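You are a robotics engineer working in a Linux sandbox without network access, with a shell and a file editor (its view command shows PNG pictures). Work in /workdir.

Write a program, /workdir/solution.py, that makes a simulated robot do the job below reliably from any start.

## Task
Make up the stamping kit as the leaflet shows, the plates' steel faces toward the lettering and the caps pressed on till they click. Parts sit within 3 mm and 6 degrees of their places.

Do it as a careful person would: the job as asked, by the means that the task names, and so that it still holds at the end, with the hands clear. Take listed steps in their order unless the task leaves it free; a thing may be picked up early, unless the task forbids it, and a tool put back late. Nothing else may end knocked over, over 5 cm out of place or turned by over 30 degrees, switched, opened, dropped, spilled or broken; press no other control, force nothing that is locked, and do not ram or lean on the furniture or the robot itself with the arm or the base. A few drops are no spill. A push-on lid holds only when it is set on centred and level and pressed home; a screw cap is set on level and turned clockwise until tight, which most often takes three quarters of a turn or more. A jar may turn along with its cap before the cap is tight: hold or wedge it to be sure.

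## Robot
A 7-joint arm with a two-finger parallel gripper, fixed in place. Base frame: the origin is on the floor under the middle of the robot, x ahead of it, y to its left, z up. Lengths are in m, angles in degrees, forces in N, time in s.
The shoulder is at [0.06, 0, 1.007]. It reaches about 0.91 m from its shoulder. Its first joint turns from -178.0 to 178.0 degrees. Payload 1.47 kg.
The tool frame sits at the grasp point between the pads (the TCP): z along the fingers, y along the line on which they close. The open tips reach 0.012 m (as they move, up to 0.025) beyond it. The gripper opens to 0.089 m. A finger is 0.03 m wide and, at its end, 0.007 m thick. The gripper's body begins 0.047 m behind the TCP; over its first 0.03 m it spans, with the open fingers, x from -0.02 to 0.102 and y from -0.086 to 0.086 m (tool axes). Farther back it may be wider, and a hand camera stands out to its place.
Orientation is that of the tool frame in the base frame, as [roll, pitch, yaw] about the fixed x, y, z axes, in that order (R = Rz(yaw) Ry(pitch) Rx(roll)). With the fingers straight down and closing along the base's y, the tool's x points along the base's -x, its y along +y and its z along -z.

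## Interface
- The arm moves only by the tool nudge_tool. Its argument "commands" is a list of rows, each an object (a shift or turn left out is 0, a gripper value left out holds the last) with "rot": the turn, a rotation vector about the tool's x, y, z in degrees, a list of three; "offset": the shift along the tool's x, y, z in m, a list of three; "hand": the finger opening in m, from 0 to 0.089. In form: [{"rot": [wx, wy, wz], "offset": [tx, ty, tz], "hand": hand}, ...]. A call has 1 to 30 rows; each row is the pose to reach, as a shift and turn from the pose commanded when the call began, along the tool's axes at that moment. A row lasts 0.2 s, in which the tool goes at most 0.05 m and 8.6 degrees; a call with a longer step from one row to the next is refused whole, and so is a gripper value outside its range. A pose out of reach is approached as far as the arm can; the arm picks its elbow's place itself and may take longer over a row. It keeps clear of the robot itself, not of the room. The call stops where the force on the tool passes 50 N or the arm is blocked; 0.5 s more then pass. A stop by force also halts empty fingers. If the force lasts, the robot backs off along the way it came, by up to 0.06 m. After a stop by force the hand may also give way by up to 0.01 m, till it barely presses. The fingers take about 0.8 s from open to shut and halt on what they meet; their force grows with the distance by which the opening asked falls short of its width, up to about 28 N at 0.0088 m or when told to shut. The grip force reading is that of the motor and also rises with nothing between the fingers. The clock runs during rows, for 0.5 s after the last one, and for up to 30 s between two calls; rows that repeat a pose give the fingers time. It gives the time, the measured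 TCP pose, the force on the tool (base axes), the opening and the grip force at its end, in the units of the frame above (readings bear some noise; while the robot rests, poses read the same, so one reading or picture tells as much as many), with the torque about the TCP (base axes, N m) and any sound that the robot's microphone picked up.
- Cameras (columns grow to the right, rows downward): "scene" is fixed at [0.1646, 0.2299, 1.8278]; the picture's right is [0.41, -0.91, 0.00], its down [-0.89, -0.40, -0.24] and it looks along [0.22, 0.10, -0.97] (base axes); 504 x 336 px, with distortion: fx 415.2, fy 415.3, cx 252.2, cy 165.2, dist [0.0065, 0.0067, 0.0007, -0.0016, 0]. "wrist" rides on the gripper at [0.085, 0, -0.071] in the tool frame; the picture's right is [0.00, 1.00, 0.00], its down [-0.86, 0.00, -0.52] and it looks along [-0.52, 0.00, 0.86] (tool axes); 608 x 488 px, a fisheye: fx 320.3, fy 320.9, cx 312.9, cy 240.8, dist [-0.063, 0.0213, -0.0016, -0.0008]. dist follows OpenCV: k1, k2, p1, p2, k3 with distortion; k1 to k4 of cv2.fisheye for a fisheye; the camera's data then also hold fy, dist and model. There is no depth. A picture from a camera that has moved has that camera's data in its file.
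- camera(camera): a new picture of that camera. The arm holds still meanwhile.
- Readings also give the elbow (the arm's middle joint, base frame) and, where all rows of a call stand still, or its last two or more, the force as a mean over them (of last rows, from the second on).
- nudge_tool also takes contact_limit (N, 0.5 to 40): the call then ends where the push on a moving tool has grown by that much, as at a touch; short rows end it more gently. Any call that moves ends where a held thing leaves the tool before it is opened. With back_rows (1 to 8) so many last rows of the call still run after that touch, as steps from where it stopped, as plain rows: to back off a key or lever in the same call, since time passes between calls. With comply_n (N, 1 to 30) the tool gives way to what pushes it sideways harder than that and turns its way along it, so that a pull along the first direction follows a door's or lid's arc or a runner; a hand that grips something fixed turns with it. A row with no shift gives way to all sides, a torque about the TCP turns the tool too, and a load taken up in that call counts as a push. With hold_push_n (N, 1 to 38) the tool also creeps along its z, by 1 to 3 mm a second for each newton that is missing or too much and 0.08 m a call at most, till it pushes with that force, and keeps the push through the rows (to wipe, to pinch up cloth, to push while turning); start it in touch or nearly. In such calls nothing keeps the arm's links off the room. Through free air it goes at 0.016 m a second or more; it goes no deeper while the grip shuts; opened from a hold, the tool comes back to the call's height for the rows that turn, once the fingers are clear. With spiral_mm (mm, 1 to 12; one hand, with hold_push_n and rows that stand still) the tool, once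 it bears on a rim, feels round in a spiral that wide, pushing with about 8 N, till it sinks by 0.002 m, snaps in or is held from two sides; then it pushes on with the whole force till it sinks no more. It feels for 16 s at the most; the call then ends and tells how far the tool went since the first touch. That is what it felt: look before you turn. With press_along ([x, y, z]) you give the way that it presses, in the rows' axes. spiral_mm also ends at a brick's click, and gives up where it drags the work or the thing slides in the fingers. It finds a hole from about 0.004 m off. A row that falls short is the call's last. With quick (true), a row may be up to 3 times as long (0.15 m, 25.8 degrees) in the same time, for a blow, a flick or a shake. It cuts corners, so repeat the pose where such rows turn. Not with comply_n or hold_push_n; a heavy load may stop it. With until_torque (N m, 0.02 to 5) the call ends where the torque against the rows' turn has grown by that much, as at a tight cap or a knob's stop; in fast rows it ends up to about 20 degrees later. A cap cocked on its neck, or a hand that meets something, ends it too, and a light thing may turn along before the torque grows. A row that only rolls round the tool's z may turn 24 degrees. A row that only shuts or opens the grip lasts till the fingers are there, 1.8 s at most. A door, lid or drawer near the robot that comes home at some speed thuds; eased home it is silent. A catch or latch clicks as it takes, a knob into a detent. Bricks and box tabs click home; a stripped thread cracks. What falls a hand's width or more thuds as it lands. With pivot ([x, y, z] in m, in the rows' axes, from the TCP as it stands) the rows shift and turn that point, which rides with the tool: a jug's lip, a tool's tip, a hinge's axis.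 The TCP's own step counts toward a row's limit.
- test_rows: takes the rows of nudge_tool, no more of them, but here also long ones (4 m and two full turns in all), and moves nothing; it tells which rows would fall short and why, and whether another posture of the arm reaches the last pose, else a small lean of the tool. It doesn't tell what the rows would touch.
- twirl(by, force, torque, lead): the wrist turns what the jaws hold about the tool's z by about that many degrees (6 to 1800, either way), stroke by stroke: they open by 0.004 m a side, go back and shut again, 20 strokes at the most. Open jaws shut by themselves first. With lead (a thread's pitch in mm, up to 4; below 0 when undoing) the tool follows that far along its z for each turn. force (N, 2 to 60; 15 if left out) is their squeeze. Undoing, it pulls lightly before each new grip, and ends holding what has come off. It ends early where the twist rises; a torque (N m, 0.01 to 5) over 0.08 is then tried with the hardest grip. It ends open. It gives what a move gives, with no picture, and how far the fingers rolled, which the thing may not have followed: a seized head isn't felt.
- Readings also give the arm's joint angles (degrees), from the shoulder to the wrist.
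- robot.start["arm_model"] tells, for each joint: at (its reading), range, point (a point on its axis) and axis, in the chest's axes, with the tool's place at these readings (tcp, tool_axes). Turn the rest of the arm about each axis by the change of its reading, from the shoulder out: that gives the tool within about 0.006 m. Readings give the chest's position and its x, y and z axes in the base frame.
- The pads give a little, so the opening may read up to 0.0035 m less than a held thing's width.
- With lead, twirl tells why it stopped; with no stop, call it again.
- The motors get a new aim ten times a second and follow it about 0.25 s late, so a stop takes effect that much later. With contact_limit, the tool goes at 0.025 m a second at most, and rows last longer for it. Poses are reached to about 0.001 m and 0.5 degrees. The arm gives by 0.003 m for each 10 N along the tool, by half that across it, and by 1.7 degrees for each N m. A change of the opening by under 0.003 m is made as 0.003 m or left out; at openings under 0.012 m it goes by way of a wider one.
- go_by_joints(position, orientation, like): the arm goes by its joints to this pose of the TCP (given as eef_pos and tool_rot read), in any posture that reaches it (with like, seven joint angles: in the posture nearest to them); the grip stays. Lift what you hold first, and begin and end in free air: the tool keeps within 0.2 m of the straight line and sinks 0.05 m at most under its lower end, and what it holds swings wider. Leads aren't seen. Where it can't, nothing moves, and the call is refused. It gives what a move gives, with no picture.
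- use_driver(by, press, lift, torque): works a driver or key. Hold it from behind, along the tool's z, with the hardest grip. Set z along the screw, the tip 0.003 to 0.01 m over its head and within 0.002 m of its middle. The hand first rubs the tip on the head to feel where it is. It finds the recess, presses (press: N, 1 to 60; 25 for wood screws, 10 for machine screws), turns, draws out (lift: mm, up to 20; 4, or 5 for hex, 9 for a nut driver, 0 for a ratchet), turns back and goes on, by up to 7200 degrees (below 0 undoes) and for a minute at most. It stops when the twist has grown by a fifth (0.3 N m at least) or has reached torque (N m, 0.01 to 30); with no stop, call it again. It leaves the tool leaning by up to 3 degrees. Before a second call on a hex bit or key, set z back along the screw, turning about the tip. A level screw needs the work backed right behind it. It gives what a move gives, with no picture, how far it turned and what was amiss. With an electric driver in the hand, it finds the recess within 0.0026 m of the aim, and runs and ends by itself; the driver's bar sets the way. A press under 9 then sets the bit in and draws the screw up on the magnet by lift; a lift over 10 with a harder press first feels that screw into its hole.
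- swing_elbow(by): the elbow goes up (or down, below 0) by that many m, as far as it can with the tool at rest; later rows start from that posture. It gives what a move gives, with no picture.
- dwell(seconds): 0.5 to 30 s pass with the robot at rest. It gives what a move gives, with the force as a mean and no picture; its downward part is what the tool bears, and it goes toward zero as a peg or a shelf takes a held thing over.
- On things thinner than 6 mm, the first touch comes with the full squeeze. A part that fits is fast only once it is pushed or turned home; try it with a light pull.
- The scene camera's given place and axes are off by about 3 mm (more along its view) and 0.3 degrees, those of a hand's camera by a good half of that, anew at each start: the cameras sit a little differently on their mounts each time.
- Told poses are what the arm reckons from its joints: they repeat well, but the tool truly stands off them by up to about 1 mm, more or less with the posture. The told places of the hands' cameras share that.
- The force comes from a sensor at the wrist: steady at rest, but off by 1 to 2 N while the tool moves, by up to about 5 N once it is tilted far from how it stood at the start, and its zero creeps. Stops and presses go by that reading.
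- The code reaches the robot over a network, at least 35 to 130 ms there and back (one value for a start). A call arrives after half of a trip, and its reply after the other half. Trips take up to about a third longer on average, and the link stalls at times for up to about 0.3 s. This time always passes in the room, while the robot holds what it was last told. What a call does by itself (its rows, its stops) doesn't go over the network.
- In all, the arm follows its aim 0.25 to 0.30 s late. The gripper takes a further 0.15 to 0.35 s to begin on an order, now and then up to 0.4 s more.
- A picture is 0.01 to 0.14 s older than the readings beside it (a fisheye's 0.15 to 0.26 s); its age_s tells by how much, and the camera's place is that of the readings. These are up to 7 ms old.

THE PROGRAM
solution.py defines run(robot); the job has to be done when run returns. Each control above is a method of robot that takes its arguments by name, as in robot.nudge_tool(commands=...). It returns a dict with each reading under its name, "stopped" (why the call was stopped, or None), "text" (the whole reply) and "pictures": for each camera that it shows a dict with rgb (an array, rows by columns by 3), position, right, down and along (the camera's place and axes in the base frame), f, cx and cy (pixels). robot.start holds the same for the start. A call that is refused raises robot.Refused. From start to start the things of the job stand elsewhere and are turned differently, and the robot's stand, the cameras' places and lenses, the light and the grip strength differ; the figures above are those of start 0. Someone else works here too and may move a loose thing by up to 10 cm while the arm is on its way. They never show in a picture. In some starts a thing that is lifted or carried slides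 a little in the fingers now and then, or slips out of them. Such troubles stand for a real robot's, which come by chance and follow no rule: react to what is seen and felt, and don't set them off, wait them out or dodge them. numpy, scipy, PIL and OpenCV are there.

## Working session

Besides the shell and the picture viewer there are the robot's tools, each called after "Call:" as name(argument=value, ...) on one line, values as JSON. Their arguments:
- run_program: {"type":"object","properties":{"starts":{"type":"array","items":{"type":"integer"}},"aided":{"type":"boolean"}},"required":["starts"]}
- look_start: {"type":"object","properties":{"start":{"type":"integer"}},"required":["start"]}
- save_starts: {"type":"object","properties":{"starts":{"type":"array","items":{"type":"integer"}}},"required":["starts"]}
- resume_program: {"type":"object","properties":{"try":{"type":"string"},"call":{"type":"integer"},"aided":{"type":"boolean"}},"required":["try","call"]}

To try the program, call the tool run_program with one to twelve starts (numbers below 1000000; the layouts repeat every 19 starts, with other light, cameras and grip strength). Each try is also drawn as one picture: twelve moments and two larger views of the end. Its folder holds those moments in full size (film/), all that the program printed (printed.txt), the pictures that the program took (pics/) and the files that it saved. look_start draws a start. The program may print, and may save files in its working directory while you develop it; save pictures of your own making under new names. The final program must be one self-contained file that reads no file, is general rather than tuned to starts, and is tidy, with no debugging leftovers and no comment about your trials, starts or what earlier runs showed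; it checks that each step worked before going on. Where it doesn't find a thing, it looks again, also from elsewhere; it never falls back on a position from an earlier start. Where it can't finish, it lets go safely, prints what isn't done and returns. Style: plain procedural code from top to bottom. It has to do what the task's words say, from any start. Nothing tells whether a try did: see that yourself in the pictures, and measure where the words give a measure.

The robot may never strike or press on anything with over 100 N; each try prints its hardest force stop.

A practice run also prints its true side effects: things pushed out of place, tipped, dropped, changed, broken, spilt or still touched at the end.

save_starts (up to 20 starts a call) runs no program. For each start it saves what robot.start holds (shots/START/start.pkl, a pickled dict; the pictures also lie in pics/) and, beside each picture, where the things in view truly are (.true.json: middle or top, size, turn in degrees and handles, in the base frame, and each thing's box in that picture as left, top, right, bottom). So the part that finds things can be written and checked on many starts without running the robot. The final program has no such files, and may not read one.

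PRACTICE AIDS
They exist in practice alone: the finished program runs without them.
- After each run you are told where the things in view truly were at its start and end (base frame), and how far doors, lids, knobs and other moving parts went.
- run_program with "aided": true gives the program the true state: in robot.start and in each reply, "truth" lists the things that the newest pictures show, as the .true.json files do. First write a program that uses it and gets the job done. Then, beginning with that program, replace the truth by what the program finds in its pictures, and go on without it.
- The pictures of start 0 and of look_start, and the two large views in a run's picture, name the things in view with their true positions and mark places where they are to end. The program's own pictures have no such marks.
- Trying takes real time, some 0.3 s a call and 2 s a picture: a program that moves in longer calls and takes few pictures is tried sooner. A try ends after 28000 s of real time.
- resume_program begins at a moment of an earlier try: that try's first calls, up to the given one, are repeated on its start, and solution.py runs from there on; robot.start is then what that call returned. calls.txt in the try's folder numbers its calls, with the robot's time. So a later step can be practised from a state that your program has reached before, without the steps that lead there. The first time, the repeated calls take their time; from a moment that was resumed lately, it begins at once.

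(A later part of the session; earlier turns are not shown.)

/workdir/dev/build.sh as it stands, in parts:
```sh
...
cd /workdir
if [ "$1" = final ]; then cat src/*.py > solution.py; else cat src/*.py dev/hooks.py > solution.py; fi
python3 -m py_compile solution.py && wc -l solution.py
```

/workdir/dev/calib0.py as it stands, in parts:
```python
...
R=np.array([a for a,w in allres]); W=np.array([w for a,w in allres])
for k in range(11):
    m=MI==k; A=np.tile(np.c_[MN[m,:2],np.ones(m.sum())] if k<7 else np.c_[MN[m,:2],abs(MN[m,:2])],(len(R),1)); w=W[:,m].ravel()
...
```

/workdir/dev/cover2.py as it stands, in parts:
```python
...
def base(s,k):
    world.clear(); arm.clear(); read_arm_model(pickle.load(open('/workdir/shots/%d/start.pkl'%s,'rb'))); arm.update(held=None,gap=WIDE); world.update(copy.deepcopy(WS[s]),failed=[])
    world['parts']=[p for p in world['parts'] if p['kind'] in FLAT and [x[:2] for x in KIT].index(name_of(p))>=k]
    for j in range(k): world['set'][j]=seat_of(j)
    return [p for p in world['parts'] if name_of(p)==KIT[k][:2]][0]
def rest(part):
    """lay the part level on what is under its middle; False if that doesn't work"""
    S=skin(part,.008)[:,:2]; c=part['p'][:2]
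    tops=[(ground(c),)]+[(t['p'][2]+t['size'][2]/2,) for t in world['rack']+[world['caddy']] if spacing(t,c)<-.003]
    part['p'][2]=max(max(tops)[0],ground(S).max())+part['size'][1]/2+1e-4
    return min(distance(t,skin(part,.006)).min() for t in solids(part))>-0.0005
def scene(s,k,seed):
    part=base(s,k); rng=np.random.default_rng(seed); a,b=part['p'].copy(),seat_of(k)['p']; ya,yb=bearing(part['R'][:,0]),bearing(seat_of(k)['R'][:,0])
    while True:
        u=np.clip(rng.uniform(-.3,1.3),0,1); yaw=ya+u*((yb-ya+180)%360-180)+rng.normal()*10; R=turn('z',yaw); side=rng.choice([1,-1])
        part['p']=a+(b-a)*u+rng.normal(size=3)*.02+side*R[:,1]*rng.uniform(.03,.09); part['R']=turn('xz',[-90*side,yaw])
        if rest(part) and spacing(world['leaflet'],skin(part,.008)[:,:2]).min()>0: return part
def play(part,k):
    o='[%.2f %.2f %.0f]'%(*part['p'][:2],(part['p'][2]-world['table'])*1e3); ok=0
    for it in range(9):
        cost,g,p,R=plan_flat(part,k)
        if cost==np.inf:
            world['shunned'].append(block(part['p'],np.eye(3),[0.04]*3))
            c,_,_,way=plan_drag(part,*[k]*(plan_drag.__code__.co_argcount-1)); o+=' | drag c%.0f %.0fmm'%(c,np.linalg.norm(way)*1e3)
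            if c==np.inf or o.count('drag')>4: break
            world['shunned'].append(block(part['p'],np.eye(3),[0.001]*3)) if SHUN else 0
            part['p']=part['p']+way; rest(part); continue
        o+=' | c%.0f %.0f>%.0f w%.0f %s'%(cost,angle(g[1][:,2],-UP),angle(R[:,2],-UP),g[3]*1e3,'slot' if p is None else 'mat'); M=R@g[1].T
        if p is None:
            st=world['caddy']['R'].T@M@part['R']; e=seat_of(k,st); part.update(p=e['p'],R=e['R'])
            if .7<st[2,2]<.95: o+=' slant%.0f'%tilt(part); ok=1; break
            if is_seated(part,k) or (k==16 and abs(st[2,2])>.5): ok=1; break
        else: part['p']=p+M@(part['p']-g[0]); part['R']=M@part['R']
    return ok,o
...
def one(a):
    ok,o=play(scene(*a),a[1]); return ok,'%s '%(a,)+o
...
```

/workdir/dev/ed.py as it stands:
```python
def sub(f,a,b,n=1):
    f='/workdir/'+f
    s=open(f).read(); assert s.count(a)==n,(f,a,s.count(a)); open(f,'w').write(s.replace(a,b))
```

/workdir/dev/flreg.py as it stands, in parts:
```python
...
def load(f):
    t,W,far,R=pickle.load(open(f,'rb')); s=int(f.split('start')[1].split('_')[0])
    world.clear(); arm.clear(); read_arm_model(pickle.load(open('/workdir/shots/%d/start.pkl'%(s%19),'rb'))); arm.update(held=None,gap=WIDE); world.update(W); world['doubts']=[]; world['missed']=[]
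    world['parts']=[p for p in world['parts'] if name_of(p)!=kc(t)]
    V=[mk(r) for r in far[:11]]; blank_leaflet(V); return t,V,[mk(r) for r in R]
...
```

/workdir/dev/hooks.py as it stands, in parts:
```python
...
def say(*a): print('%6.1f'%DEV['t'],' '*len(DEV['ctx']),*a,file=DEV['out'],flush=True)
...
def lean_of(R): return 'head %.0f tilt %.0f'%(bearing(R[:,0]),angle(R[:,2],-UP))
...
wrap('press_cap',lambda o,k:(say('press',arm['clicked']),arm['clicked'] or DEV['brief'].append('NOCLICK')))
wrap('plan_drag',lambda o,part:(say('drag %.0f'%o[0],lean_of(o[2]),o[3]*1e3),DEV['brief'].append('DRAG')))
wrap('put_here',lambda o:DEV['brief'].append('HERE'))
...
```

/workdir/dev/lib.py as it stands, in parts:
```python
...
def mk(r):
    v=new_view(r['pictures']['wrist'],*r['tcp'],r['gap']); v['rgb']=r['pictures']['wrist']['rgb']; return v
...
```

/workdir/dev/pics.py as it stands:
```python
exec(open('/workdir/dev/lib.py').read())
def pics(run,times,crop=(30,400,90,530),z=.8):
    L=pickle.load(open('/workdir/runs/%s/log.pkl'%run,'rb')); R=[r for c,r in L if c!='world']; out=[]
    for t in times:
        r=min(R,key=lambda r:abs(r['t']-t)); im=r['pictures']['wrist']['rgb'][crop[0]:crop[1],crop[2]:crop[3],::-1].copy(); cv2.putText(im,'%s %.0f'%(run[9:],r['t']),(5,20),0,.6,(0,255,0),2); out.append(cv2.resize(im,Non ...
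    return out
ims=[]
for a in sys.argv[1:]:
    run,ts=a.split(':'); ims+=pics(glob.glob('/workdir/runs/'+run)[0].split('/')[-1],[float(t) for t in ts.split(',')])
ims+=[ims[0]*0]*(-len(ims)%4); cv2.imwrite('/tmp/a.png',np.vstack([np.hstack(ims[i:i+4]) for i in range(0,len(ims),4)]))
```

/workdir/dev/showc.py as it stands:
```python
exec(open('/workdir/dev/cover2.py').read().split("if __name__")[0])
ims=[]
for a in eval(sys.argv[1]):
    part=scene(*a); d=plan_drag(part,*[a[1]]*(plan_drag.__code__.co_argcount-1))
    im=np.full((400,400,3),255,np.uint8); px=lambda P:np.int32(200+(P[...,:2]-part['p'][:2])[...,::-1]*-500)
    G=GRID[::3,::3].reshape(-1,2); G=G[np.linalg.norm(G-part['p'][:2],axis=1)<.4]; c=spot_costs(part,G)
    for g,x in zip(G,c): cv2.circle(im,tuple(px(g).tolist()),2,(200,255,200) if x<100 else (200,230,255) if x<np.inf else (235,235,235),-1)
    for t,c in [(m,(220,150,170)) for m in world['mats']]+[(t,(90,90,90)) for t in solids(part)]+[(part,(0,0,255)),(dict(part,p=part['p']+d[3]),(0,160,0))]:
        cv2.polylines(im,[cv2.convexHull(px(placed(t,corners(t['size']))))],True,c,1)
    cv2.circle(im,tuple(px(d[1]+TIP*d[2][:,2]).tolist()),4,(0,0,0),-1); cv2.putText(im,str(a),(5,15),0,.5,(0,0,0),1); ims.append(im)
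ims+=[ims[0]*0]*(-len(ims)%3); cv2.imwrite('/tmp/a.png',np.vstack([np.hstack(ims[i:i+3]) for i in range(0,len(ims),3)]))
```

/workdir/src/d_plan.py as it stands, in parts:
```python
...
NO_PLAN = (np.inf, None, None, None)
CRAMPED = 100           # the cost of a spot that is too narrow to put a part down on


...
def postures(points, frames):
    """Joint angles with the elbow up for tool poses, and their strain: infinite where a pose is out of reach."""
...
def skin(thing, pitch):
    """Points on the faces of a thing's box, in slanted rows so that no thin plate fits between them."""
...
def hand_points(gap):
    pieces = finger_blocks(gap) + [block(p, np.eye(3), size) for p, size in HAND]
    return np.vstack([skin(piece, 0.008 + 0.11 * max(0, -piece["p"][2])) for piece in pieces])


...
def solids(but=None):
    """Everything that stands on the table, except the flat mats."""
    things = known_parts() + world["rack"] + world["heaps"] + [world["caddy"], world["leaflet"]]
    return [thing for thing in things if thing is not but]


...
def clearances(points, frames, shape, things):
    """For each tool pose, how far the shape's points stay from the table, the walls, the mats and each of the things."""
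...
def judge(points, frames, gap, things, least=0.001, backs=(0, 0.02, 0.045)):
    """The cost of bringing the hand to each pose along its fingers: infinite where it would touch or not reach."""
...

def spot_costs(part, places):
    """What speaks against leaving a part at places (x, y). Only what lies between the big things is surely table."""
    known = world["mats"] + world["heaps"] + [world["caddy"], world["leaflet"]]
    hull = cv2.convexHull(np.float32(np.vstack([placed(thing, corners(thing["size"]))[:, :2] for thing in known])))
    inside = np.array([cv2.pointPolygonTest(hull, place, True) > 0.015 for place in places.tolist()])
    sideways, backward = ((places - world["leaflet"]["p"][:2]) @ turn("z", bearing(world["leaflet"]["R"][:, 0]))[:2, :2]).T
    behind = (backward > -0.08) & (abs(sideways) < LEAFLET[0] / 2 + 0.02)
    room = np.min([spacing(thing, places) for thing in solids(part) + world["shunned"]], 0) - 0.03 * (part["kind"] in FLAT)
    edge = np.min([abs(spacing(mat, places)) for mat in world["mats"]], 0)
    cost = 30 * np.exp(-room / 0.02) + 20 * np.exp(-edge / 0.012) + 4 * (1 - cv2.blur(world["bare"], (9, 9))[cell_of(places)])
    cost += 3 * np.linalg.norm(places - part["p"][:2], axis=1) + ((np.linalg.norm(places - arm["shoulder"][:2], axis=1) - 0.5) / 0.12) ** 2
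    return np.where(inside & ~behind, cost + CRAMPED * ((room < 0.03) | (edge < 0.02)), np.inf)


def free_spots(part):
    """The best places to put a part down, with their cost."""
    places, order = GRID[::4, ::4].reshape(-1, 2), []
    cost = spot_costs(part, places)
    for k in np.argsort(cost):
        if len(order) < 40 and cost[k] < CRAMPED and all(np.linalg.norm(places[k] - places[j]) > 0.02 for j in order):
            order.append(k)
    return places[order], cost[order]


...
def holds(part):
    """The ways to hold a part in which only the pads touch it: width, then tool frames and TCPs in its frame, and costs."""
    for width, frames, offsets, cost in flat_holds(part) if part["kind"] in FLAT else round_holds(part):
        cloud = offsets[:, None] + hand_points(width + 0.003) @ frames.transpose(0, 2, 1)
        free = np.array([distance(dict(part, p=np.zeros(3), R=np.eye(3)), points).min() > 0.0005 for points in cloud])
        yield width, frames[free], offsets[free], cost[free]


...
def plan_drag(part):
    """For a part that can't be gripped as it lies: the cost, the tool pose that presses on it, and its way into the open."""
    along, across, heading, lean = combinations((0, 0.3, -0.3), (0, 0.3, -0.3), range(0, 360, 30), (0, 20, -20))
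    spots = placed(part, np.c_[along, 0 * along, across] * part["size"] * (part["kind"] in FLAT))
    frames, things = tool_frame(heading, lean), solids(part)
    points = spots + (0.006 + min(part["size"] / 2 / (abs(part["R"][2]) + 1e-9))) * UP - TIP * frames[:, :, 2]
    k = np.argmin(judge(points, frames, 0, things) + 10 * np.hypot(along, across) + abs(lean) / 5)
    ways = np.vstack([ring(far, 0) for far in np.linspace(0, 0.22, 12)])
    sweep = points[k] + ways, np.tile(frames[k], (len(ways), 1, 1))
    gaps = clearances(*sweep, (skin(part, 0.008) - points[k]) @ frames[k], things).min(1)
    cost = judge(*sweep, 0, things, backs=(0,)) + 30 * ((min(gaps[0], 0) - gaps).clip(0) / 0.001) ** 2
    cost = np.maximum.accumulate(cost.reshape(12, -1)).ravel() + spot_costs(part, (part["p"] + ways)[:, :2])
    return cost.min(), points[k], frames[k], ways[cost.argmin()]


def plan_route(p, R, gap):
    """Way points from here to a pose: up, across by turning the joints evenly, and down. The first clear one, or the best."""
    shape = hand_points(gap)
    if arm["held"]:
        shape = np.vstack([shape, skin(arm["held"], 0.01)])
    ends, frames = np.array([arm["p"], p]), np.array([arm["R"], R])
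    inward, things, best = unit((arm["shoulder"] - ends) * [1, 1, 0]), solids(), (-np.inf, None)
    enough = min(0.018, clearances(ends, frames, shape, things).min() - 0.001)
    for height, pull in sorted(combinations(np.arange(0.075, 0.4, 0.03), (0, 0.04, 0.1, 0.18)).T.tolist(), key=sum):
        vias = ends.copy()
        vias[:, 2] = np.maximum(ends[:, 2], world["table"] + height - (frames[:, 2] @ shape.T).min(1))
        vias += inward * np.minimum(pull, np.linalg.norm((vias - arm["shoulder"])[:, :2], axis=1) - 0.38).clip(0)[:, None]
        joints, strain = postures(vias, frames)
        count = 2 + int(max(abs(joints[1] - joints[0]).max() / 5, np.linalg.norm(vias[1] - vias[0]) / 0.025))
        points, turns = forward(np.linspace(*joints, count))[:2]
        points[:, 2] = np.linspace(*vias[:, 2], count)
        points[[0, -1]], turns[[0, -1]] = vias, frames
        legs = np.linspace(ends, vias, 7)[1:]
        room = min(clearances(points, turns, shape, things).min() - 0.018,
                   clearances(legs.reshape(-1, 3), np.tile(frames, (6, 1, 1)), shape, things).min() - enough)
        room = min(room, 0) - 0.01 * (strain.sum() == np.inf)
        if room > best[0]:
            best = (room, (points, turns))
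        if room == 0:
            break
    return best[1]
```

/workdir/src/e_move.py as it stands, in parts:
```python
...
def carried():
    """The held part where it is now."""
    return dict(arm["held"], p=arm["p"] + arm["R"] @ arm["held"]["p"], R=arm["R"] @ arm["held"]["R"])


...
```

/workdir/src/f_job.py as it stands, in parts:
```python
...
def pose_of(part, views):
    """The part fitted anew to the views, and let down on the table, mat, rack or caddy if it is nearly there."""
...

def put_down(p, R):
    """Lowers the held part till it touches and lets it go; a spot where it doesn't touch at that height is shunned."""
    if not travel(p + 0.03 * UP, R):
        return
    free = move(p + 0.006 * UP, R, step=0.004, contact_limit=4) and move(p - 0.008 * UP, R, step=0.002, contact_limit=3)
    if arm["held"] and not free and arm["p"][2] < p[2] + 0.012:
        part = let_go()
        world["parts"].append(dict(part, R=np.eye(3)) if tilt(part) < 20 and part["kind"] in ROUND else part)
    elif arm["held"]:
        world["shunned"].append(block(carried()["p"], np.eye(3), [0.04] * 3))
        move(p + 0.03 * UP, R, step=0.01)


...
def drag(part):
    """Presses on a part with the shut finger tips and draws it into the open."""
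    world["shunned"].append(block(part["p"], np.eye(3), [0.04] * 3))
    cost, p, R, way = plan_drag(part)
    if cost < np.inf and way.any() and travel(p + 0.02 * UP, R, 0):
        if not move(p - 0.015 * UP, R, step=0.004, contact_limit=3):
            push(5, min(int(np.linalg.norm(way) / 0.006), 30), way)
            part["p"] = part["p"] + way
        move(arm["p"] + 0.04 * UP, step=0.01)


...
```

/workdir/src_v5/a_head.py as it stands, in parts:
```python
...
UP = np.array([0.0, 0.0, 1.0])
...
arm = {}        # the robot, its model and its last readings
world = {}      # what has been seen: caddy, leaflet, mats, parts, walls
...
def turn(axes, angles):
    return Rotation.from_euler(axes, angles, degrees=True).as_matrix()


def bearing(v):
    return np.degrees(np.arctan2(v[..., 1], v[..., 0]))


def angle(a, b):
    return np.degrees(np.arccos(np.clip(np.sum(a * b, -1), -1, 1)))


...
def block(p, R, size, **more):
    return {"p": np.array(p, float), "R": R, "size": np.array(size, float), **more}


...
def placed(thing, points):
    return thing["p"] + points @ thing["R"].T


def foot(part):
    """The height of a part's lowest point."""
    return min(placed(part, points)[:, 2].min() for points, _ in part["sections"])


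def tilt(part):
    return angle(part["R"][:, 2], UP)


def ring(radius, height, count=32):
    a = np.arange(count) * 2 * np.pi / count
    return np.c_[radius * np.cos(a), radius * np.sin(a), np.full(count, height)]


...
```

```bash
cd /workdir; python3 dev/pics.py 029_start200:1905,1918,1929,2019; grep -B6 -A3 "1316.3 .*REFUSED" runs/029_start190/trace.txt | sed -E 's/ +/ /g' | cut -c1-200; awk '$2>1303 && $2<1320' runs/029_start190/calls.txt
```

```text
1212.2 DROPPED [333.2 579.3 950.9]
1216.2 travel failed [0.431, 0.237, 0.874] head 50 tilt 0 [0.333, 0.579, 0.951]
1216.2 insert False
1276.2 SURVEY True mount [-1.2 0.5 -2.1 -4. 2.3 0.8] caddy m 0.61 err [-0.2 -0.4 -0.3] dyaw -0.5 leaflet 0.90 mats 2 heaps 1 parts 2 set 15
1304.0 examine True red plate [0.349 0.617 0.764] tilt 91 m 0.73 n 312 | err [-0.1 -0.3 0.8] true tilt 90 dyaw -0
1304.0 plan 70.4 ('head -45 tilt 20', 'open 0.089 w 0.074', False, 'head -40 tilt 70')
1316.3 REFUSED go_by_joints it found no way there; nothing moved
1316.3 swing_to False
1316.3 travel failed [0.331, 0.636, 0.822] head -45 tilt 20 [0.327, 0.625, 0.847]
1316.3 pick False gap 0.0888 red plate [0.349 0.617 0.764] tilt 91 m 0.73 n 312 | err [-0.1 -0.3 0.8] true tilt 90 dyaw -0
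740 1304.0 s nudge_tool
741 1304.1 s camera
742 1315.3 s nudge_tool
743 1316.3 s nudge_tool
744 1319.8 s nudge_tool
```

View /tmp/a.png

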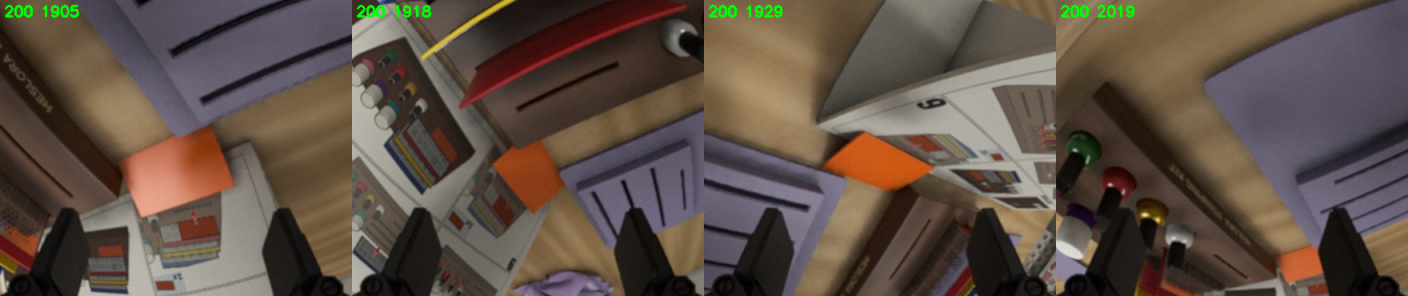

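```bash
cd /workdir; cat > dev/t200.py <<'E'
exec(open('/workdir/dev/cover2.py').read().split("if __name__")[0])
L=pickle.load(open('/workdir/runs/029_start200/log.pkl','rb')); W=[r for c,r in L if c=='world' and len(r['set'])==16][0]
base(10,16); world.update(W); world['shunned']=[]; part=world['parts'][0]
V=[mk(r) for c,r in L if c!='world' and 1890<r['t']<1930 and 'examine' in c]; part.update(pose_of(part,V)); print(part['p'],tilt(part),foot(part))
world['shunned'].append(block(part['p'],np.eye(3),[0.04]*3))
things=solids(part); names=['table','wall','mat','mat']+[t.get('colour','')+t.get('kind','') or ('rack' if any(t is r for r in world['rack']) else 'caddy' if t is world['caddy'] else 'leaflet' if t is world['leaflet'] else 'heap') for t in things]
d=plan_drag(part); print(d[0],d[3])
for a in (bearing(d[3]),135,146,157):
    for f in (0,.01,.02,.04,.08,.12,.16):
        w=turn('z',a)@[f,0,0]; G=clearances((d[1]+w)[None],d[2][None],(skin(part,.008)-d[1])@d[2],things)[0]; o=np.argsort(G)[:2]
        print('%.0f %.2f'%(a,f),[(names[i],round(G[i]*1e3,1)) for i in o],judge((d[1]+w)[None],d[2][None],0,things,backs=(0,)).round(),spot_costs(part,(part['p']+w)[None,:2]).round())
E
python3 dev/t200.py | sed 's/np.float64//g'
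```

```text
[0.49 0.53 0.75] 57.72556748858678 0.7401264284720859
136.83363430189289 [-0.14 -0.14  0.  ]
-135 0.00 [('leaflet', (-9.5)), ('mat', (-1.0))] [13.] [474.]
-135 0.01 [('mat', (-4.0)), ('leaflet', (-3.7))] [4.] [367.]
-135 0.02 [('mat', (-4.0)), ('rack', (-1.1))] [3.] [291.]
-135 0.04 [('mat', (-4.0)), ('rack', (-3.6))] [3.] [183.]
-135 0.08 [('rack', (-4.2)), ('mat', (-4.0))] [4.] [129.]
-135 0.12 [('rack', (-4.1)), ('mat', (-4.0))] [5.] [129.]
-135 0.16 [('rack', (-4.1)), ('mat', (-4.0))] [13.] [129.]
135 0.00 [('leaflet', (-9.5)), ('mat', (-1.0))] [13.] [474.]
135 0.01 [('leaflet', (-9.5)), ('mat', (-1.4))] [13.] [367.]
135 0.02 [('leaflet', (-9.5)), ('mat', (-1.7))] [inf] [291.]
135 0.04 [('leaflet', (-9.5)), ('mat', (-1.8))] [inf] [201.]
135 0.08 [('leaflet', (-9.3)), ('mat', (-1.8))] [inf] [156.]
135 0.12 [('mat', (-1.8)), ('table', (0.0))] [inf] [143.]
135 0.16 [('mat', (-1.8)), ('table', (0.0))] [inf] [143.]
146 0.00 [('leaflet', (-9.5)), ('mat', (-1.0))] [13.] [474.]
146 0.01 [('leaflet', (-9.4)), ('mat', (-1.7))] [10.] [352.]
146 0.02 [('leaflet', (-9.1)), ('mat', (-2.5))] [12.] [271.]
146 0.04 [('leaflet', (-4.9)), ('mat', (-4.0))] [inf] [182.]
146 0.08 [('mat', (-4.0)), ('rack', (-0.6))] [inf] [193.]
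146 0.12 [('mat', (-4.0)), ('rack', (-3.2))] [inf] [231.]
146 0.16 [('rack', (-6.0)), ('mat', (-4.0))] [inf] [274.]
157 0.00 [('leaflet', (-9.5)), ('mat', (-1.0))] [13.] [474.]
157 0.01 [('leaflet', (-9.1)), ('mat', (-2.4))] [8.] [342.]
157 0.02 [('leaflet', (-5.9)), ('mat', (-4.0))] [9.] [259.]
157 0.04 [('mat', (-4.0)), ('table', (0.0))] [inf] [194.]
157 0.08 [('rack', (-6.0)), ('mat', (-4.0))] [inf] [271.]
157 0.12 [('rack', (-6.7)), ('mat', (-4.0))] [inf] [440.]
157 0.16 [('rack', (-6.7)), ('mat', (-4.0))] [inf] [274.]
```

```bash
cd /workdir; python3 - <<'E'
s=open('/workdir/src/d_plan.py').read()
a=s.index('    k = np.argmin(judge(points, frames, 0, things) + 10'); b=s.index('def plan_route')
s=s[:a]+'''    presses = judge(points, frames, 0, things) + 10 * np.hypot(along, across) + abs(lean) / 5
    ways, best = np.vstack([ring(far, 0) for far in np.linspace(0, 0.22, 12)]), NO_PLAN
    gaps = clearances(ways, np.tile(np.eye(3), (len(ways), 1, 1)), skin(part, 0.008), things)
    rubbing, ends = 30 * ((np.minimum(gaps[0], 0) - gaps).max(1).clip(0) / 0.001) ** 2, spot_costs(part, (part["p"] + ways)[:, :2])
    for k in np.argsort(presses)[:36:3]:
        cost = judge(points[k] + ways, np.tile(frames[k], (len(ways), 1, 1)), 0, things, backs=(0,)) + rubbing
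        cost = np.maximum.accumulate(cost.reshape(12, -1)).ravel() + ends + presses[k]
        best = min(best, (cost.min(), points[k], frames[k], ways[cost.argmin()]), key=lambda plan: plan[0])
    return best


'''+s[b:]
open('/workdir/src/d_plan.py','w').write(s)
exec(open('/workdir/dev/ed.py').read())
sub('src/f_job.py','''    world["shunned"].append(block(part["p"], np.eye(3), [0.04] * 3))
    cost, p, R, way = plan_drag(part)''','''    shun(part["p"])
    cost, p, R, way = plan_drag(part)''')
sub('src/f_job.py','''            part["p"] = part["p"] + way
''','''            part["p"] = part["p"] + way
            shun(part["p"])
''')
sub('src/f_job.py','''        world["shunned"].append(block(carried()["p"], np.eye(3), [0.04] * 3))''','''        shun(carried()["p"])''')
sub('src/f_job.py','''def put_down(p, R):''','''def shun(p):
    """No part is to be put down at this place or drawn to it again."""
    world["shunned"].append(block(p, np.eye(3), [0.04] * 3))


def put_down(p, R):''')
sub('dev/hooks.py','''say('drag %.0f'%o[0],lean_of(o[2]),o[3]*1e3)''','''say('drag %.0f'%o[0],o[0]<np.inf and (lean_of(o[2]),o[3]*1e3))''')
sub('dev/cover2.py','''%(c,np.linalg.norm(way)*1e3)''','''%(c,np.linalg.norm(way)*1e3 if c<np.inf else 0)''')
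E
python3 dev/t200.py | head -2;  time timeout 560 python3 dev/cover2.py '(13,14,15,16)' '(1,2)' dev/cover_b.pkl; python3 dev/showc.py '[(2,14,2214),(17,15,3715),(2,14,214)]'
```

```text
[0.49 0.53 0.75] 57.72556748858678 0.7401264284720859
344.05194647761647 [-0.01  0.01  0.  ]
(2, 14, 2214) [0.40 0.65 10] | drag c122 80mm | drag c165 40mm | drag c137 60mm | drag c175 100mm | drag c247 60mm
(3, 16, 2316) [0.38 -0.11 31] | drag cinf 0mm
(9, 14, 1914) [0.37 0.64 2] | drag c136 60mm | drag c32 80mm | drag c150 60mm | drag c176 40mm | drag c153 60mm
(17, 15, 3715) [0.43 0.70 2] | drag c146 60mm | drag c183 40mm | drag c153 60mm | drag c238 40mm | drag c182 180mm
10 14 with drag 14 with mat 4
real	3m3.984s
user	5m30.420s
sys	0m1.384s
```

View /tmp/a.png

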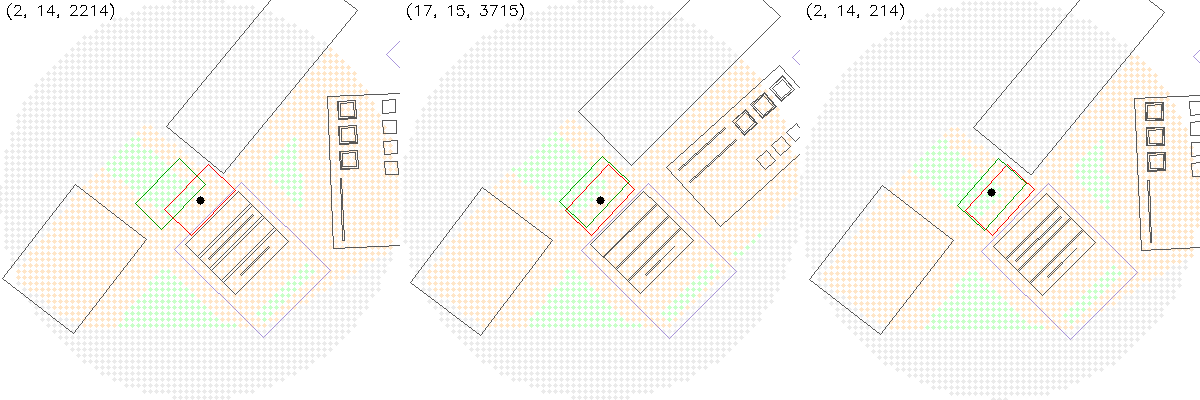

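```bash
cd /workdir; python3 - <<'E'
exec(open('/workdir/dev/ed.py').read())
sub('src/d_plan.py','''CRAMPED = 100           # the cost of a spot that is too narrow to put a part down on
''','')
sub('src/d_plan.py','''def spot_costs(part, places):
    """What speaks against leaving a part at places (x, y). Only what lies between the big things is surely table."""''','''def spot_costs(part, places, cramped):
    """What speaks against leaving a part at places (x, y), given the cost of a cramped one.

    Only what lies between the big things is surely table."""''')
sub('src/d_plan.py','''cost + CRAMPED * ((room < 0.03) | (edge < 0.02)), np.inf)''','''cost + np.where((room < 0.03) | (edge < 0.02), cramped, 0), np.inf)''')
sub('src/d_plan.py','''    cost = spot_costs(part, places)
''','''    cost = spot_costs(part, places, np.inf)
''')
sub('src/d_plan.py','''cost[k] < CRAMPED and''','''cost[k] < np.inf and''')
sub('src/d_plan.py','''    rubbing, ends = 30 * ((np.minimum(gaps[0], 0) - gaps).max(1).clip(0) / 0.001) ** 2, spot_costs(part, (part["p"] + ways)[:, :2])
''','''    rubbing, places = 30 * ((np.minimum(gaps[0], 0) - gaps).max(1).clip(0) / 0.001) ** 2, (part["p"] + ways)[:, :2]
    ends = spot_costs(part, places, 15) + 400 * (np.linalg.norm(places - arm["shoulder"][:2], axis=1) - 0.58).clip(0)
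''')
sub('dev/showc.py','spot_costs(part,G)','spot_costs(part,G,100)'); sub('dev/t200.py','[None,:2])','[None,:2],100)')
sub('dev/cover2.py',"o.count('drag')>4","o.count('drag')>6"); sub('dev/cover2.py',"range(9)","range(11)")
E
time timeout 560 python3 dev/cover2.py '(13,14,15,16)' '(1,2)' dev/cover_b.pkl;  python3 -c "
import pickle
for ok,o in pickle.load(open('/tmp/cover.pkl','rb'))[1]: ok and print(ok,o[:200])"
```

```text
(2, 14, 2214) [0.40 0.65 10] | drag c125 80mm | drag c141 80mm | drag c165 40mm | drag c157 40mm | drag c224 60mm | drag c202 40mm | drag c239 40mm
(3, 16, 2316) [0.38 -0.11 31] | drag cinf 0mm
(9, 14, 1914) [0.37 0.64 2] | drag c119 60mm | drag c140 40mm | drag c142 60mm | drag c137 60mm | drag c167 40mm | drag c160 60mm | drag c171 60mm
(17, 15, 3715) [0.43 0.70 2] | drag c154 60mm | drag c197 40mm | drag c169 60mm | drag c239 40mm | drag c264 20mm | drag c264 40mm | drag c258 40mm
10 14 with drag 14 with mat 4
1 (1, 14, 2114) [0.59 0.12 24] | drag c14 120mm | drag c2 120mm | c63 45>45 w74 slot | c22 58>32 w3 slot
1 (3, 14, 1314) [0.51 0.20 24] | drag c22 160mm | c70 20>70 w74 slot | c15 20>70 w3 slot
1 (6, 13, 2613) [0.36 0.13 10] | drag c33 80mm | c57 32>58 w74 slot | c12 58>32 w3 slot
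1 (10, 15, 3015) [0.49 0.42 32] | drag c50 80mm | drag c61 60mm | drag c47 120mm | c128 10>10 w74 mat | c77 20>70 w74 slot | c37 58>32 w3 slot
1 (11, 14, 3114) [0.65 0.16 2] | drag c63 100mm | c138 0>0 w74 mat | c99 32>58 w74 slot | c58 10>40 w3 slot slant40
1 (12, 13, 2213) [0.49 0.05 2] | drag c407 100mm | c94 10>10 w74 mat | c48 45>45 w74 slot | c8 58>32 w3 slot
1 (12, 14, 2214) [0.47 0.52 10] | drag c72 80mm | c59 45>45 w74 slot | c15 70>20 w3 slot
1 (13, 13, 2313) [0.55 0.05 24] | drag c30 180mm | c112 0>0 w74 mat | c64 45>45 w74 slot | c13 70>20 w3 slot
1 (13, 14, 2314) [0.45 0.06 24] | drag c18 220mm | c69 32>58 w74 slot | c16 70>20 w3 slot
1 (16, 13, 2613) [0.39 0.30 2] | drag c32 80mm | drag c42 140mm | c67 32>58 w74 slot | c28 58>32 w3 slot
real	3m26.429s
user	6m3.637s
sys	0m1.500s
```

```bash
cd /workdir; cat > dev/why4.py <<'E'
exec(open('/workdir/dev/cover2.py').read().split("if __name__")[0])
for a in eval(sys.argv[1]):
    part=scene(*a); k=a[1]
    if len(sys.argv)>2:
        world['shunned'].append(block(part['p'],np.eye(3),[0.04]*3)); part['p']=part['p']+plan_drag(part)[3]; rest(part)
    things=solids(part); names=['table','wall','mat','mat']+[t.get('colour','')+t.get('kind','') or ('rack' if any(t is r for r in world['rack']) else 'caddy' if t is world['caddy'] else 'leaflet' if t is world['leaflet'] else 'heap') for t in things]
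    print(a,part['p'],'r %.2f'%np.linalg.norm((part['p']-arm['shoulder'])[:2]),'mat1',world['mats'][1]['p'])
    for width,frames,offsets,cost in list(holds(part))[1:]:
        R=part['R']@frames; ok=R[:,2,2]<-0.3; R=R[ok]; P=placed(part,offsets[ok])
        st=postures(P,R)[1]; G=np.min([clearances(P-b*R[:,:,2],R,hand_points(width+.009),things) for b in (0,.02,.045)],0)
        m=np.where(st<np.inf,G.min(1),-1); o=np.argsort(-m)[:4]
        print('  w',width,len(P),'reach',(st<np.inf).sum(),'free',(m>.0005).sum(),[('%.1f'%(m[i]*1e3),names[G[i].argmin()],'%.0f'%angle(R[i,:,2],-UP)) for i in o])
E
python3 dev/why4.py '[(2,14,2214),(9,14,1914),(17,15,3715),(3,16,2316)]';  python3 dev/why4.py '[(2,14,2214),(9,14,1914),(17,15,3715)]' d
```

```text
(2, 14, 2214) [0.4  0.65 0.75] r 0.73 mat1 [0.68 0.14 0.74]
  w 0.074 110 reach 44 free 0 [('-5.7', 'rack', '10'), ('-5.7', 'rack', '10'), ('-5.7', 'rack', '20'), ('-5.7', 'rack', '20')]
(9, 14, 1914) [0.37 0.64 0.74] r 0.71 mat1 [0.64 0.11 0.74]
  w 0.074 110 reach 74 free 0 [('-2.9', 'mat', '20'), ('-2.9', 'mat', '20'), ('-2.9', 'mat', '20'), ('-2.9', 'mat', '20')]
(17, 15, 3715) [0.43 0.7  0.74] r 0.79 mat1 [0.71 0.18 0.74]
  w 0.074 110 reach 0 free 0 [('-1000.0', 'rack', '0'), ('-1000.0', 'rack', '0'), ('-1000.0', 'mat', '10'), ('-1000.0', 'mat', '10')]
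(3, 16, 2316) [ 0.38 -0.11  0.77] r 0.34 mat1 [ 0.48 -0.38  0.75]
  w 0.05 110 reach 85 free 0 [('0.2', 'redplate', '20'), ('-0.4', 'redplate', '10'), ('-0.4', 'redplate', '10'), ('-0.6', 'redplate', '10')]
  w 0.08 110 reach 87 free 0 [('-1.3', 'blueplate', '32'), ('-1.3', 'blueplate', '32'), ('-1.4', 'blueplate', '45'), ('-1.4', 'blueplate', '45')]
(2, 14, 2214) [0.38 0.73 0.74] r 0.80 mat1 [0.68 0.14 0.74]
  w 0.074 110 reach 0 free 0 [('-1000.0', 'table', '0'), ('-1000.0', 'table', '0'), ('-1000.0', 'table', '10'), ('-1000.0', 'table', '10')]
(9, 14, 1914) [0.32 0.68 0.74] r 0.73 mat1 [0.64 0.11 0.74]
  w 0.074 110 reach 54 free 0 [('-2.7', 'mat', '32'), ('-2.7', 'mat', '20'), ('-2.8', 'mat', '10'), ('-2.8', 'mat', '10')]
(17, 15, 3715) [0.39 0.74 0.74] r 0.81 mat1 [0.71 0.18 0.74]
  w 0.074 110 reach 0 free 0 [('-1000.0', 'rack', '0'), ('-1000.0', 'rack', '0'), ('-1000.0', 'mat', '10'), ('-1000.0', 'mat', '10')]
```

```bash
cd /workdir; ls; cat dev/build.sh; wc src/*.py; cat dev/hooks.py
```

```text
__pycache__
dev
pics
runs
shots
solution.py
src
src_v1
src_v2
src_v3
src_v4
src_v5
start0
#!/bin/bash
cd /workdir
if [ "$1" = final ]; then cat src/*.py > solution.py; else cat src/*.py dev/hooks.py > solution.py; fi
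python3 -m py_compile solution.py && wc -l solution.py
  213  1375 10068 src/a_head.py
  205  1533 11820 src/b_see.py
  292  2223 16748 src/c_find.py
  358  2870 21018 src/d_plan.py
  178  1000  8077 src/e_move.py
  403  2432 18098 src/f_job.py
 1649 11433 85829 total


# ================= dev hooks (not part of the final program)
import pickle, time, traceback, sys
np.set_printoptions(suppress=True,linewidth=200,precision=1)
DEV=dict(log=[],truth=[],out=open('trace.txt','w'),t=0,ctx=[],brief=[],calls=0,pics=0,last=None)
NAMES={'silicone head':('head','rose'),'stamper cap':('cap','white'),'plain scraper':('scraper','orange'),'yellow backed plate':('plate','gold')}
def kc(t):
    n=t['name']; return NAMES.get(n) or (n.split()[-1],n.split()[0])
def say(*a): print('%6.1f'%DEV['t'],' '*len(DEV['ctx']),*a,file=DEV['out'],flush=True)
def true_of(part):
    c=[t for t in DEV['truth'] if kc(t)==(part['kind'],part['colour'])]
    t=min(c,key=lambda t:np.linalg.norm(part['p']-t['centre'])) if c else None
    return None if t and part['kind'] in ('head','cap') and np.linalg.norm(part['p']-t['centre'])>.03 else t
def desc(part,frame=None):
    if part is None: return 'None'
    s='%s %s [%.3f %.3f %.3f] tilt %.0f m %.2f n %d'%(part['colour'],part['kind'],*part['p'],tilt(part),part.get('match',0),part.get('seen',0)); t=true_of(part)
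    if t:
        e=(part['p']-t['centre'])*1e3
        s+=' | err %s true tilt %d'%(e if frame is None else e@frame,t['tilt'])
        if part['kind'] in FLAT: s+=' dyaw %.0f'%((bearing(part['R'][:,0])-t['yaw']+180)%360-180)
    return s
def keep(r):
    new=r.get('truth') or []
    if 'pictures' in r and r['pictures']: DEV['recent']=(DEV.get('recent',[])+[new])[-4:]
    names={u['name'] for u in new}; multi=('silicone head','stamper cap')
    out=list(new)+[t for t in DEV['truth'] if t['name'] not in names and t['name'] not in multi]
    for T in DEV.get('recent',[])[::-1]:
        out+=[t for t in T if t['name'] in multi and all(u['name']!=t['name'] or np.linalg.norm(np.subtract(u['centre'],t['centre']))>.02 for u in out)]
    DEV['truth']=out
class Spy:
    def __init__(s,r): s.r=r; s.start=r.start; s.Refused=r.Refused
    def __getattr__(s,n):
        def f(**k):
            DEV['calls']+=1
            if DEV['t']>DEV.get('cap',4500): raise SystemError('time cap')
            try: r=getattr(s.r,n)(**k)
            except s.r.Refused as e: say('REFUSED',n,e); DEV['brief'].append('refused'); raise
            keep(r); DEV['t']=r.get('time_s',DEV['t']); DEV['last']=r
            if n=='camera':
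                DEV['pics']+=1
                DEV['log'].append(('/'.join(DEV['ctx']),dict(pictures=r['pictures'],tcp=(arm['p'],arm['R']),gap=arm['gap'],truth=list(DEV['truth']),held=arm['held'] and {k:v for k,v in arm['held'].items()},t=DEV['t'])))
            elif r['stopped'] or r.get('heard') or 'spiral_mm' in k or k.get('hold_push_n') in (4.5,9) or DEV['ctx'][-1:]==['press_cap']:
                extra=[l for l in r['text'].split('\n') if l.strip() and not l.startswith(('time_s','eef_pos','tool_rot','ft_','finger_','joint','elbow','chest','truth'))]
                st=(r['stopped'] or '')
                say('call',DEV['calls'],{a:b for a,b in k.items() if a not in('commands','press_along')},'z %.4f'%r['eef_pos'][2],'F',r['ft_force'],r.get('heard') or '',' '.join(extra)[:300] if 'as much as was asked' not in st else 'touch')
                if 'spiral_mm' in k: DEV['brief'].append('spiral')
                elif k.get('hold_push_n') in (4.5,9): DEV['brief'].append('push')
                if st and 'as much as was asked' not in st and 'spiral_mm' not in k: DEV['brief'].append('STOP(%s)'%st[:25])
                if r.get('heard') and r['heard']!='snap': DEV['brief'].append('HEARD(%s)'%r['heard'])
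            return r
        return f
def wrap(name,after=None,before=None,quiet=False):
    g=globals(); f=g[name]
    def w(*a,**k):
        if before: before(*a,**k)
        DEV['ctx'].append(name); t0=time.process_time()
        try: out=f(*a,**k)
        finally: DEV['ctx'].pop()
        if after: after(out,*a,**k)
        return out
    g[name]=w
def true_caddy():
    c=[t for t in DEV['truth'] if 'caddy' in t['name']]
    return c[0] if c else None
def caddy_err(frame=np.eye(3)):
    c=true_caddy(); w=world['caddy']
    return 'm %.2f'%w['match']+(' err %s dyaw %.1f'%((w['p']-c['centre'])*1e3@frame,(bearing(w['R'][:,0])-c['yaw']+180)%360-180) if c else '')
def a_survey(ok):
    say('SURVEY',ok,'mount',world['mount']*1e3,'caddy',caddy_err(),'leaflet %.2f'%world['leaflet']['match'],'mats',len(world['mats']),'heaps',len(world['heaps']),'parts',len(world['parts']),'set',len(world['set']))
    DEV['brief'].append('S%d'%(len(world['parts'])+len(world['set'])+bool(arm['held'])))
    for p in world['parts']:
        t=true_of(p)
        if (t and (np.linalg.norm(p['p']-t['centre'])>.004 or abs(tilt(p)-t['tilt'])>15)) or p['match']<.45: say('   ',desc(p))
    DEV['log'].append(('world',pickle.loads(pickle.dumps(world))))
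wrap('survey',a_survey); wrap('first_look',lambda ok:say('first look',ok,'mount',world['mount']*1e3))
wrap('examine',lambda ok,part,w:(say('examine',ok,desc(part)),ok or DEV['brief'].append('noexam')))
wrap('vanished',lambda v,part,views:v and say('vanished',desc(part)))
def lean_of(R): return 'head %.0f tilt %.0f'%(bearing(R[:,0]),angle(R[:,2],-UP))
def a_plan(o,part,k):
    say('plan %.1f'%o[0],o[1] and (lean_of(o[1][1]),'open %.3f w %.3f'%o[1][2:],o[2] is not None and np.round(o[2],3).tolist(),lean_of(o[3])))
    if o[0]==np.inf: DEV['brief'].append('NOPLAN')
    elif o[2] is not None: DEV['brief'].append('stage')
    elif part['kind'] in FLAT and (o[1][3]>.01 or tilt(part)>15): DEV['brief'].append('%s(t%.0f,c%.0f)'%('edge' if o[1][3]>.01 else 'face',tilt(part),o[0]))
    if o[0]<np.inf and part['kind'] in FLAT and .7<(o[3]@o[1][1].T@part['R'])[2,2]<.95: DEV['brief'].append('SLANT')
wrap('plan_round',a_plan); wrap('plan_flat',a_plan)
def b_feel(): DEV['before']=arm['held']['p'].copy()
wrap('feel_foot',lambda o:arm['held'] and say('feel',(arm['held']['p']-DEV['before'])*1e3),b_feel)
wrap('pick',lambda ok,part,*a:(say('pick',ok,'gap',arm['gap'],desc(carried(),arm['R']) if arm['held'] else desc(part)),ok or DEV['brief'].append('nopick')))
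wrap('travel',lambda ok,p,R,*a:ok or (say('travel failed',np.round(p,3).tolist(),lean_of(R),np.round(arm['p'],3).tolist()),DEV['brief'].append('notravel')))
wrap('swing_to',lambda ok,*a:len(DEV['ctx'])>1 and (say('swing_to',ok),DEV['brief'].append('swing')))
def a_aim(ok,k):
    s=''
    if arm['held']:
        s=desc(carried(),arm['R']); c=true_caddy()
        t=true_of(carried())
        if t and np.linalg.norm(carried()['p']-t['centre'])>.0035: DEV['brief'].append('SLID%s'%((t['centre']-carried()['p'])@arm['R']*1e3).round())
        if KIT[k][0] in('head','cap'): s+=' || '+desc(world['set'][k%3],arm['R']).split('|')[-1]
    say('aim',ok,'caddy',caddy_err(arm['R']),'held',s)
wrap('take_aim',a_aim)
wrap('insert',lambda ok,*a:(say('insert',ok),ok or DEV['brief'].append('noinsert')))
wrap('put_down',lambda o,*a:say('put_down held',bool(arm['held']),desc(world['parts'][-1]) if world['parts'] else ''))
wrap('put_aside',lambda o:DEV['brief'].append('aside'))
wrap('confirm',lambda o,k,st:(say('confirm',desc(world['set'].get(k))),k in world['set'] or DEV['brief'].append('noconfirm')))
wrap('press_cap',lambda o,k:(say('press',arm['clicked']),arm['clicked'] or DEV['brief'].append('NOCLICK')))
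wrap('plan_drag',lambda o,part:(say('drag %.0f'%o[0],o[0]<np.inf and (lean_of(o[2]),o[3]*1e3)),DEV['brief'].append('DRAG')))
wrap('put_here',lambda o:DEV['brief'].append('HERE'))
wrap('grip',lambda o,g:DEV['ctx'][-1:]==['pick'] and not arm['held'] and say('grip %.3f -> %.4f'%(g,arm['gap'])))
wrap('look_closely'); wrap('inspect',lambda o:(say('inspect',len(world['set'])),len(world['set'])==17 or DEV['brief'].append('REDO')))
wrap('drift',lambda o,*a:say('drift',o if o is None else o*1e3))
wrap('do_step',lambda ok,k:ok or DEV['brief'].append('FAILED'),lambda k:(say('=== step',k,KIT[k][:2],'call',DEV['calls']),DEV['brief'].append('|%d'%k)))
def verdict():
    c=true_caddy()
    if not c: return
    F=turn('z',c['yaw']); bad=[]; worst=0
    for k,(kind,colour,x,y) in enumerate(KIT):
        s=new_part(kind,colour,np.array(c['centre'])+F@[x,y,CADDY[2]/2-DEPTH],F); s['p'][2]+=SEATING[kind][0]+s['size'][2]/2
        t=true_of(s)
        if ONLY and k not in ONLY: continue
        if not t: (kind in('head','cap') or bad.append('%d?'%k)); continue
        e=(t['centre']-s['p'])@F*1e3; dy=(t['yaw']-c['yaw']+180)%360-180 if kind in FLAT else 0
        say('final',k,kind,e,t['tilt'],dy); worst=max(worst,np.linalg.norm(e))
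        if np.linalg.norm(e)>2.8 or (min(t['tilt'],180-t['tilt']) if k==16 else t['tilt'])>5 or (min(abs(dy),180-abs(dy)) if k==16 else abs(dy))>5: bad.append('%d:%s/%d/%d'%(k,e,t['tilt'],dy))
    print('VERDICT','ok' if not bad else bad[:4],'worst %.1f'%worst)
ONLY=None
if ONLY:
    real_step=do_step
    def do_step(k): return real_step(k) if k in ONLY else True
real_run=run
def run(robot):
    keep(robot.start); t0=time.process_time(); t1=time.time()
    try: real_run(Spy(robot))
    except Exception:
        traceback.print_exc(file=DEV['out']); "SystemError" in traceback.format_exc() or print(traceback.format_exc()[-600:])
    b=' '.join(DEV['brief']); import re; b=re.sub(r'(\|\d+ )+(?=\|)','',b)
    say(b); print(b.replace('push push','pp').replace('push','p').replace('stopped in row ','')); verdict(); print('cpu %.0f real %.0f sim %.0f calls %d pics %d'%(time.process_time()-t0,time.time()-t1,DEV['t'],DEV['calls'],DEV['pics']))
    pickle.dump(DEV['log'],open('log.pkl','wb')); DEV['out'].close()
```

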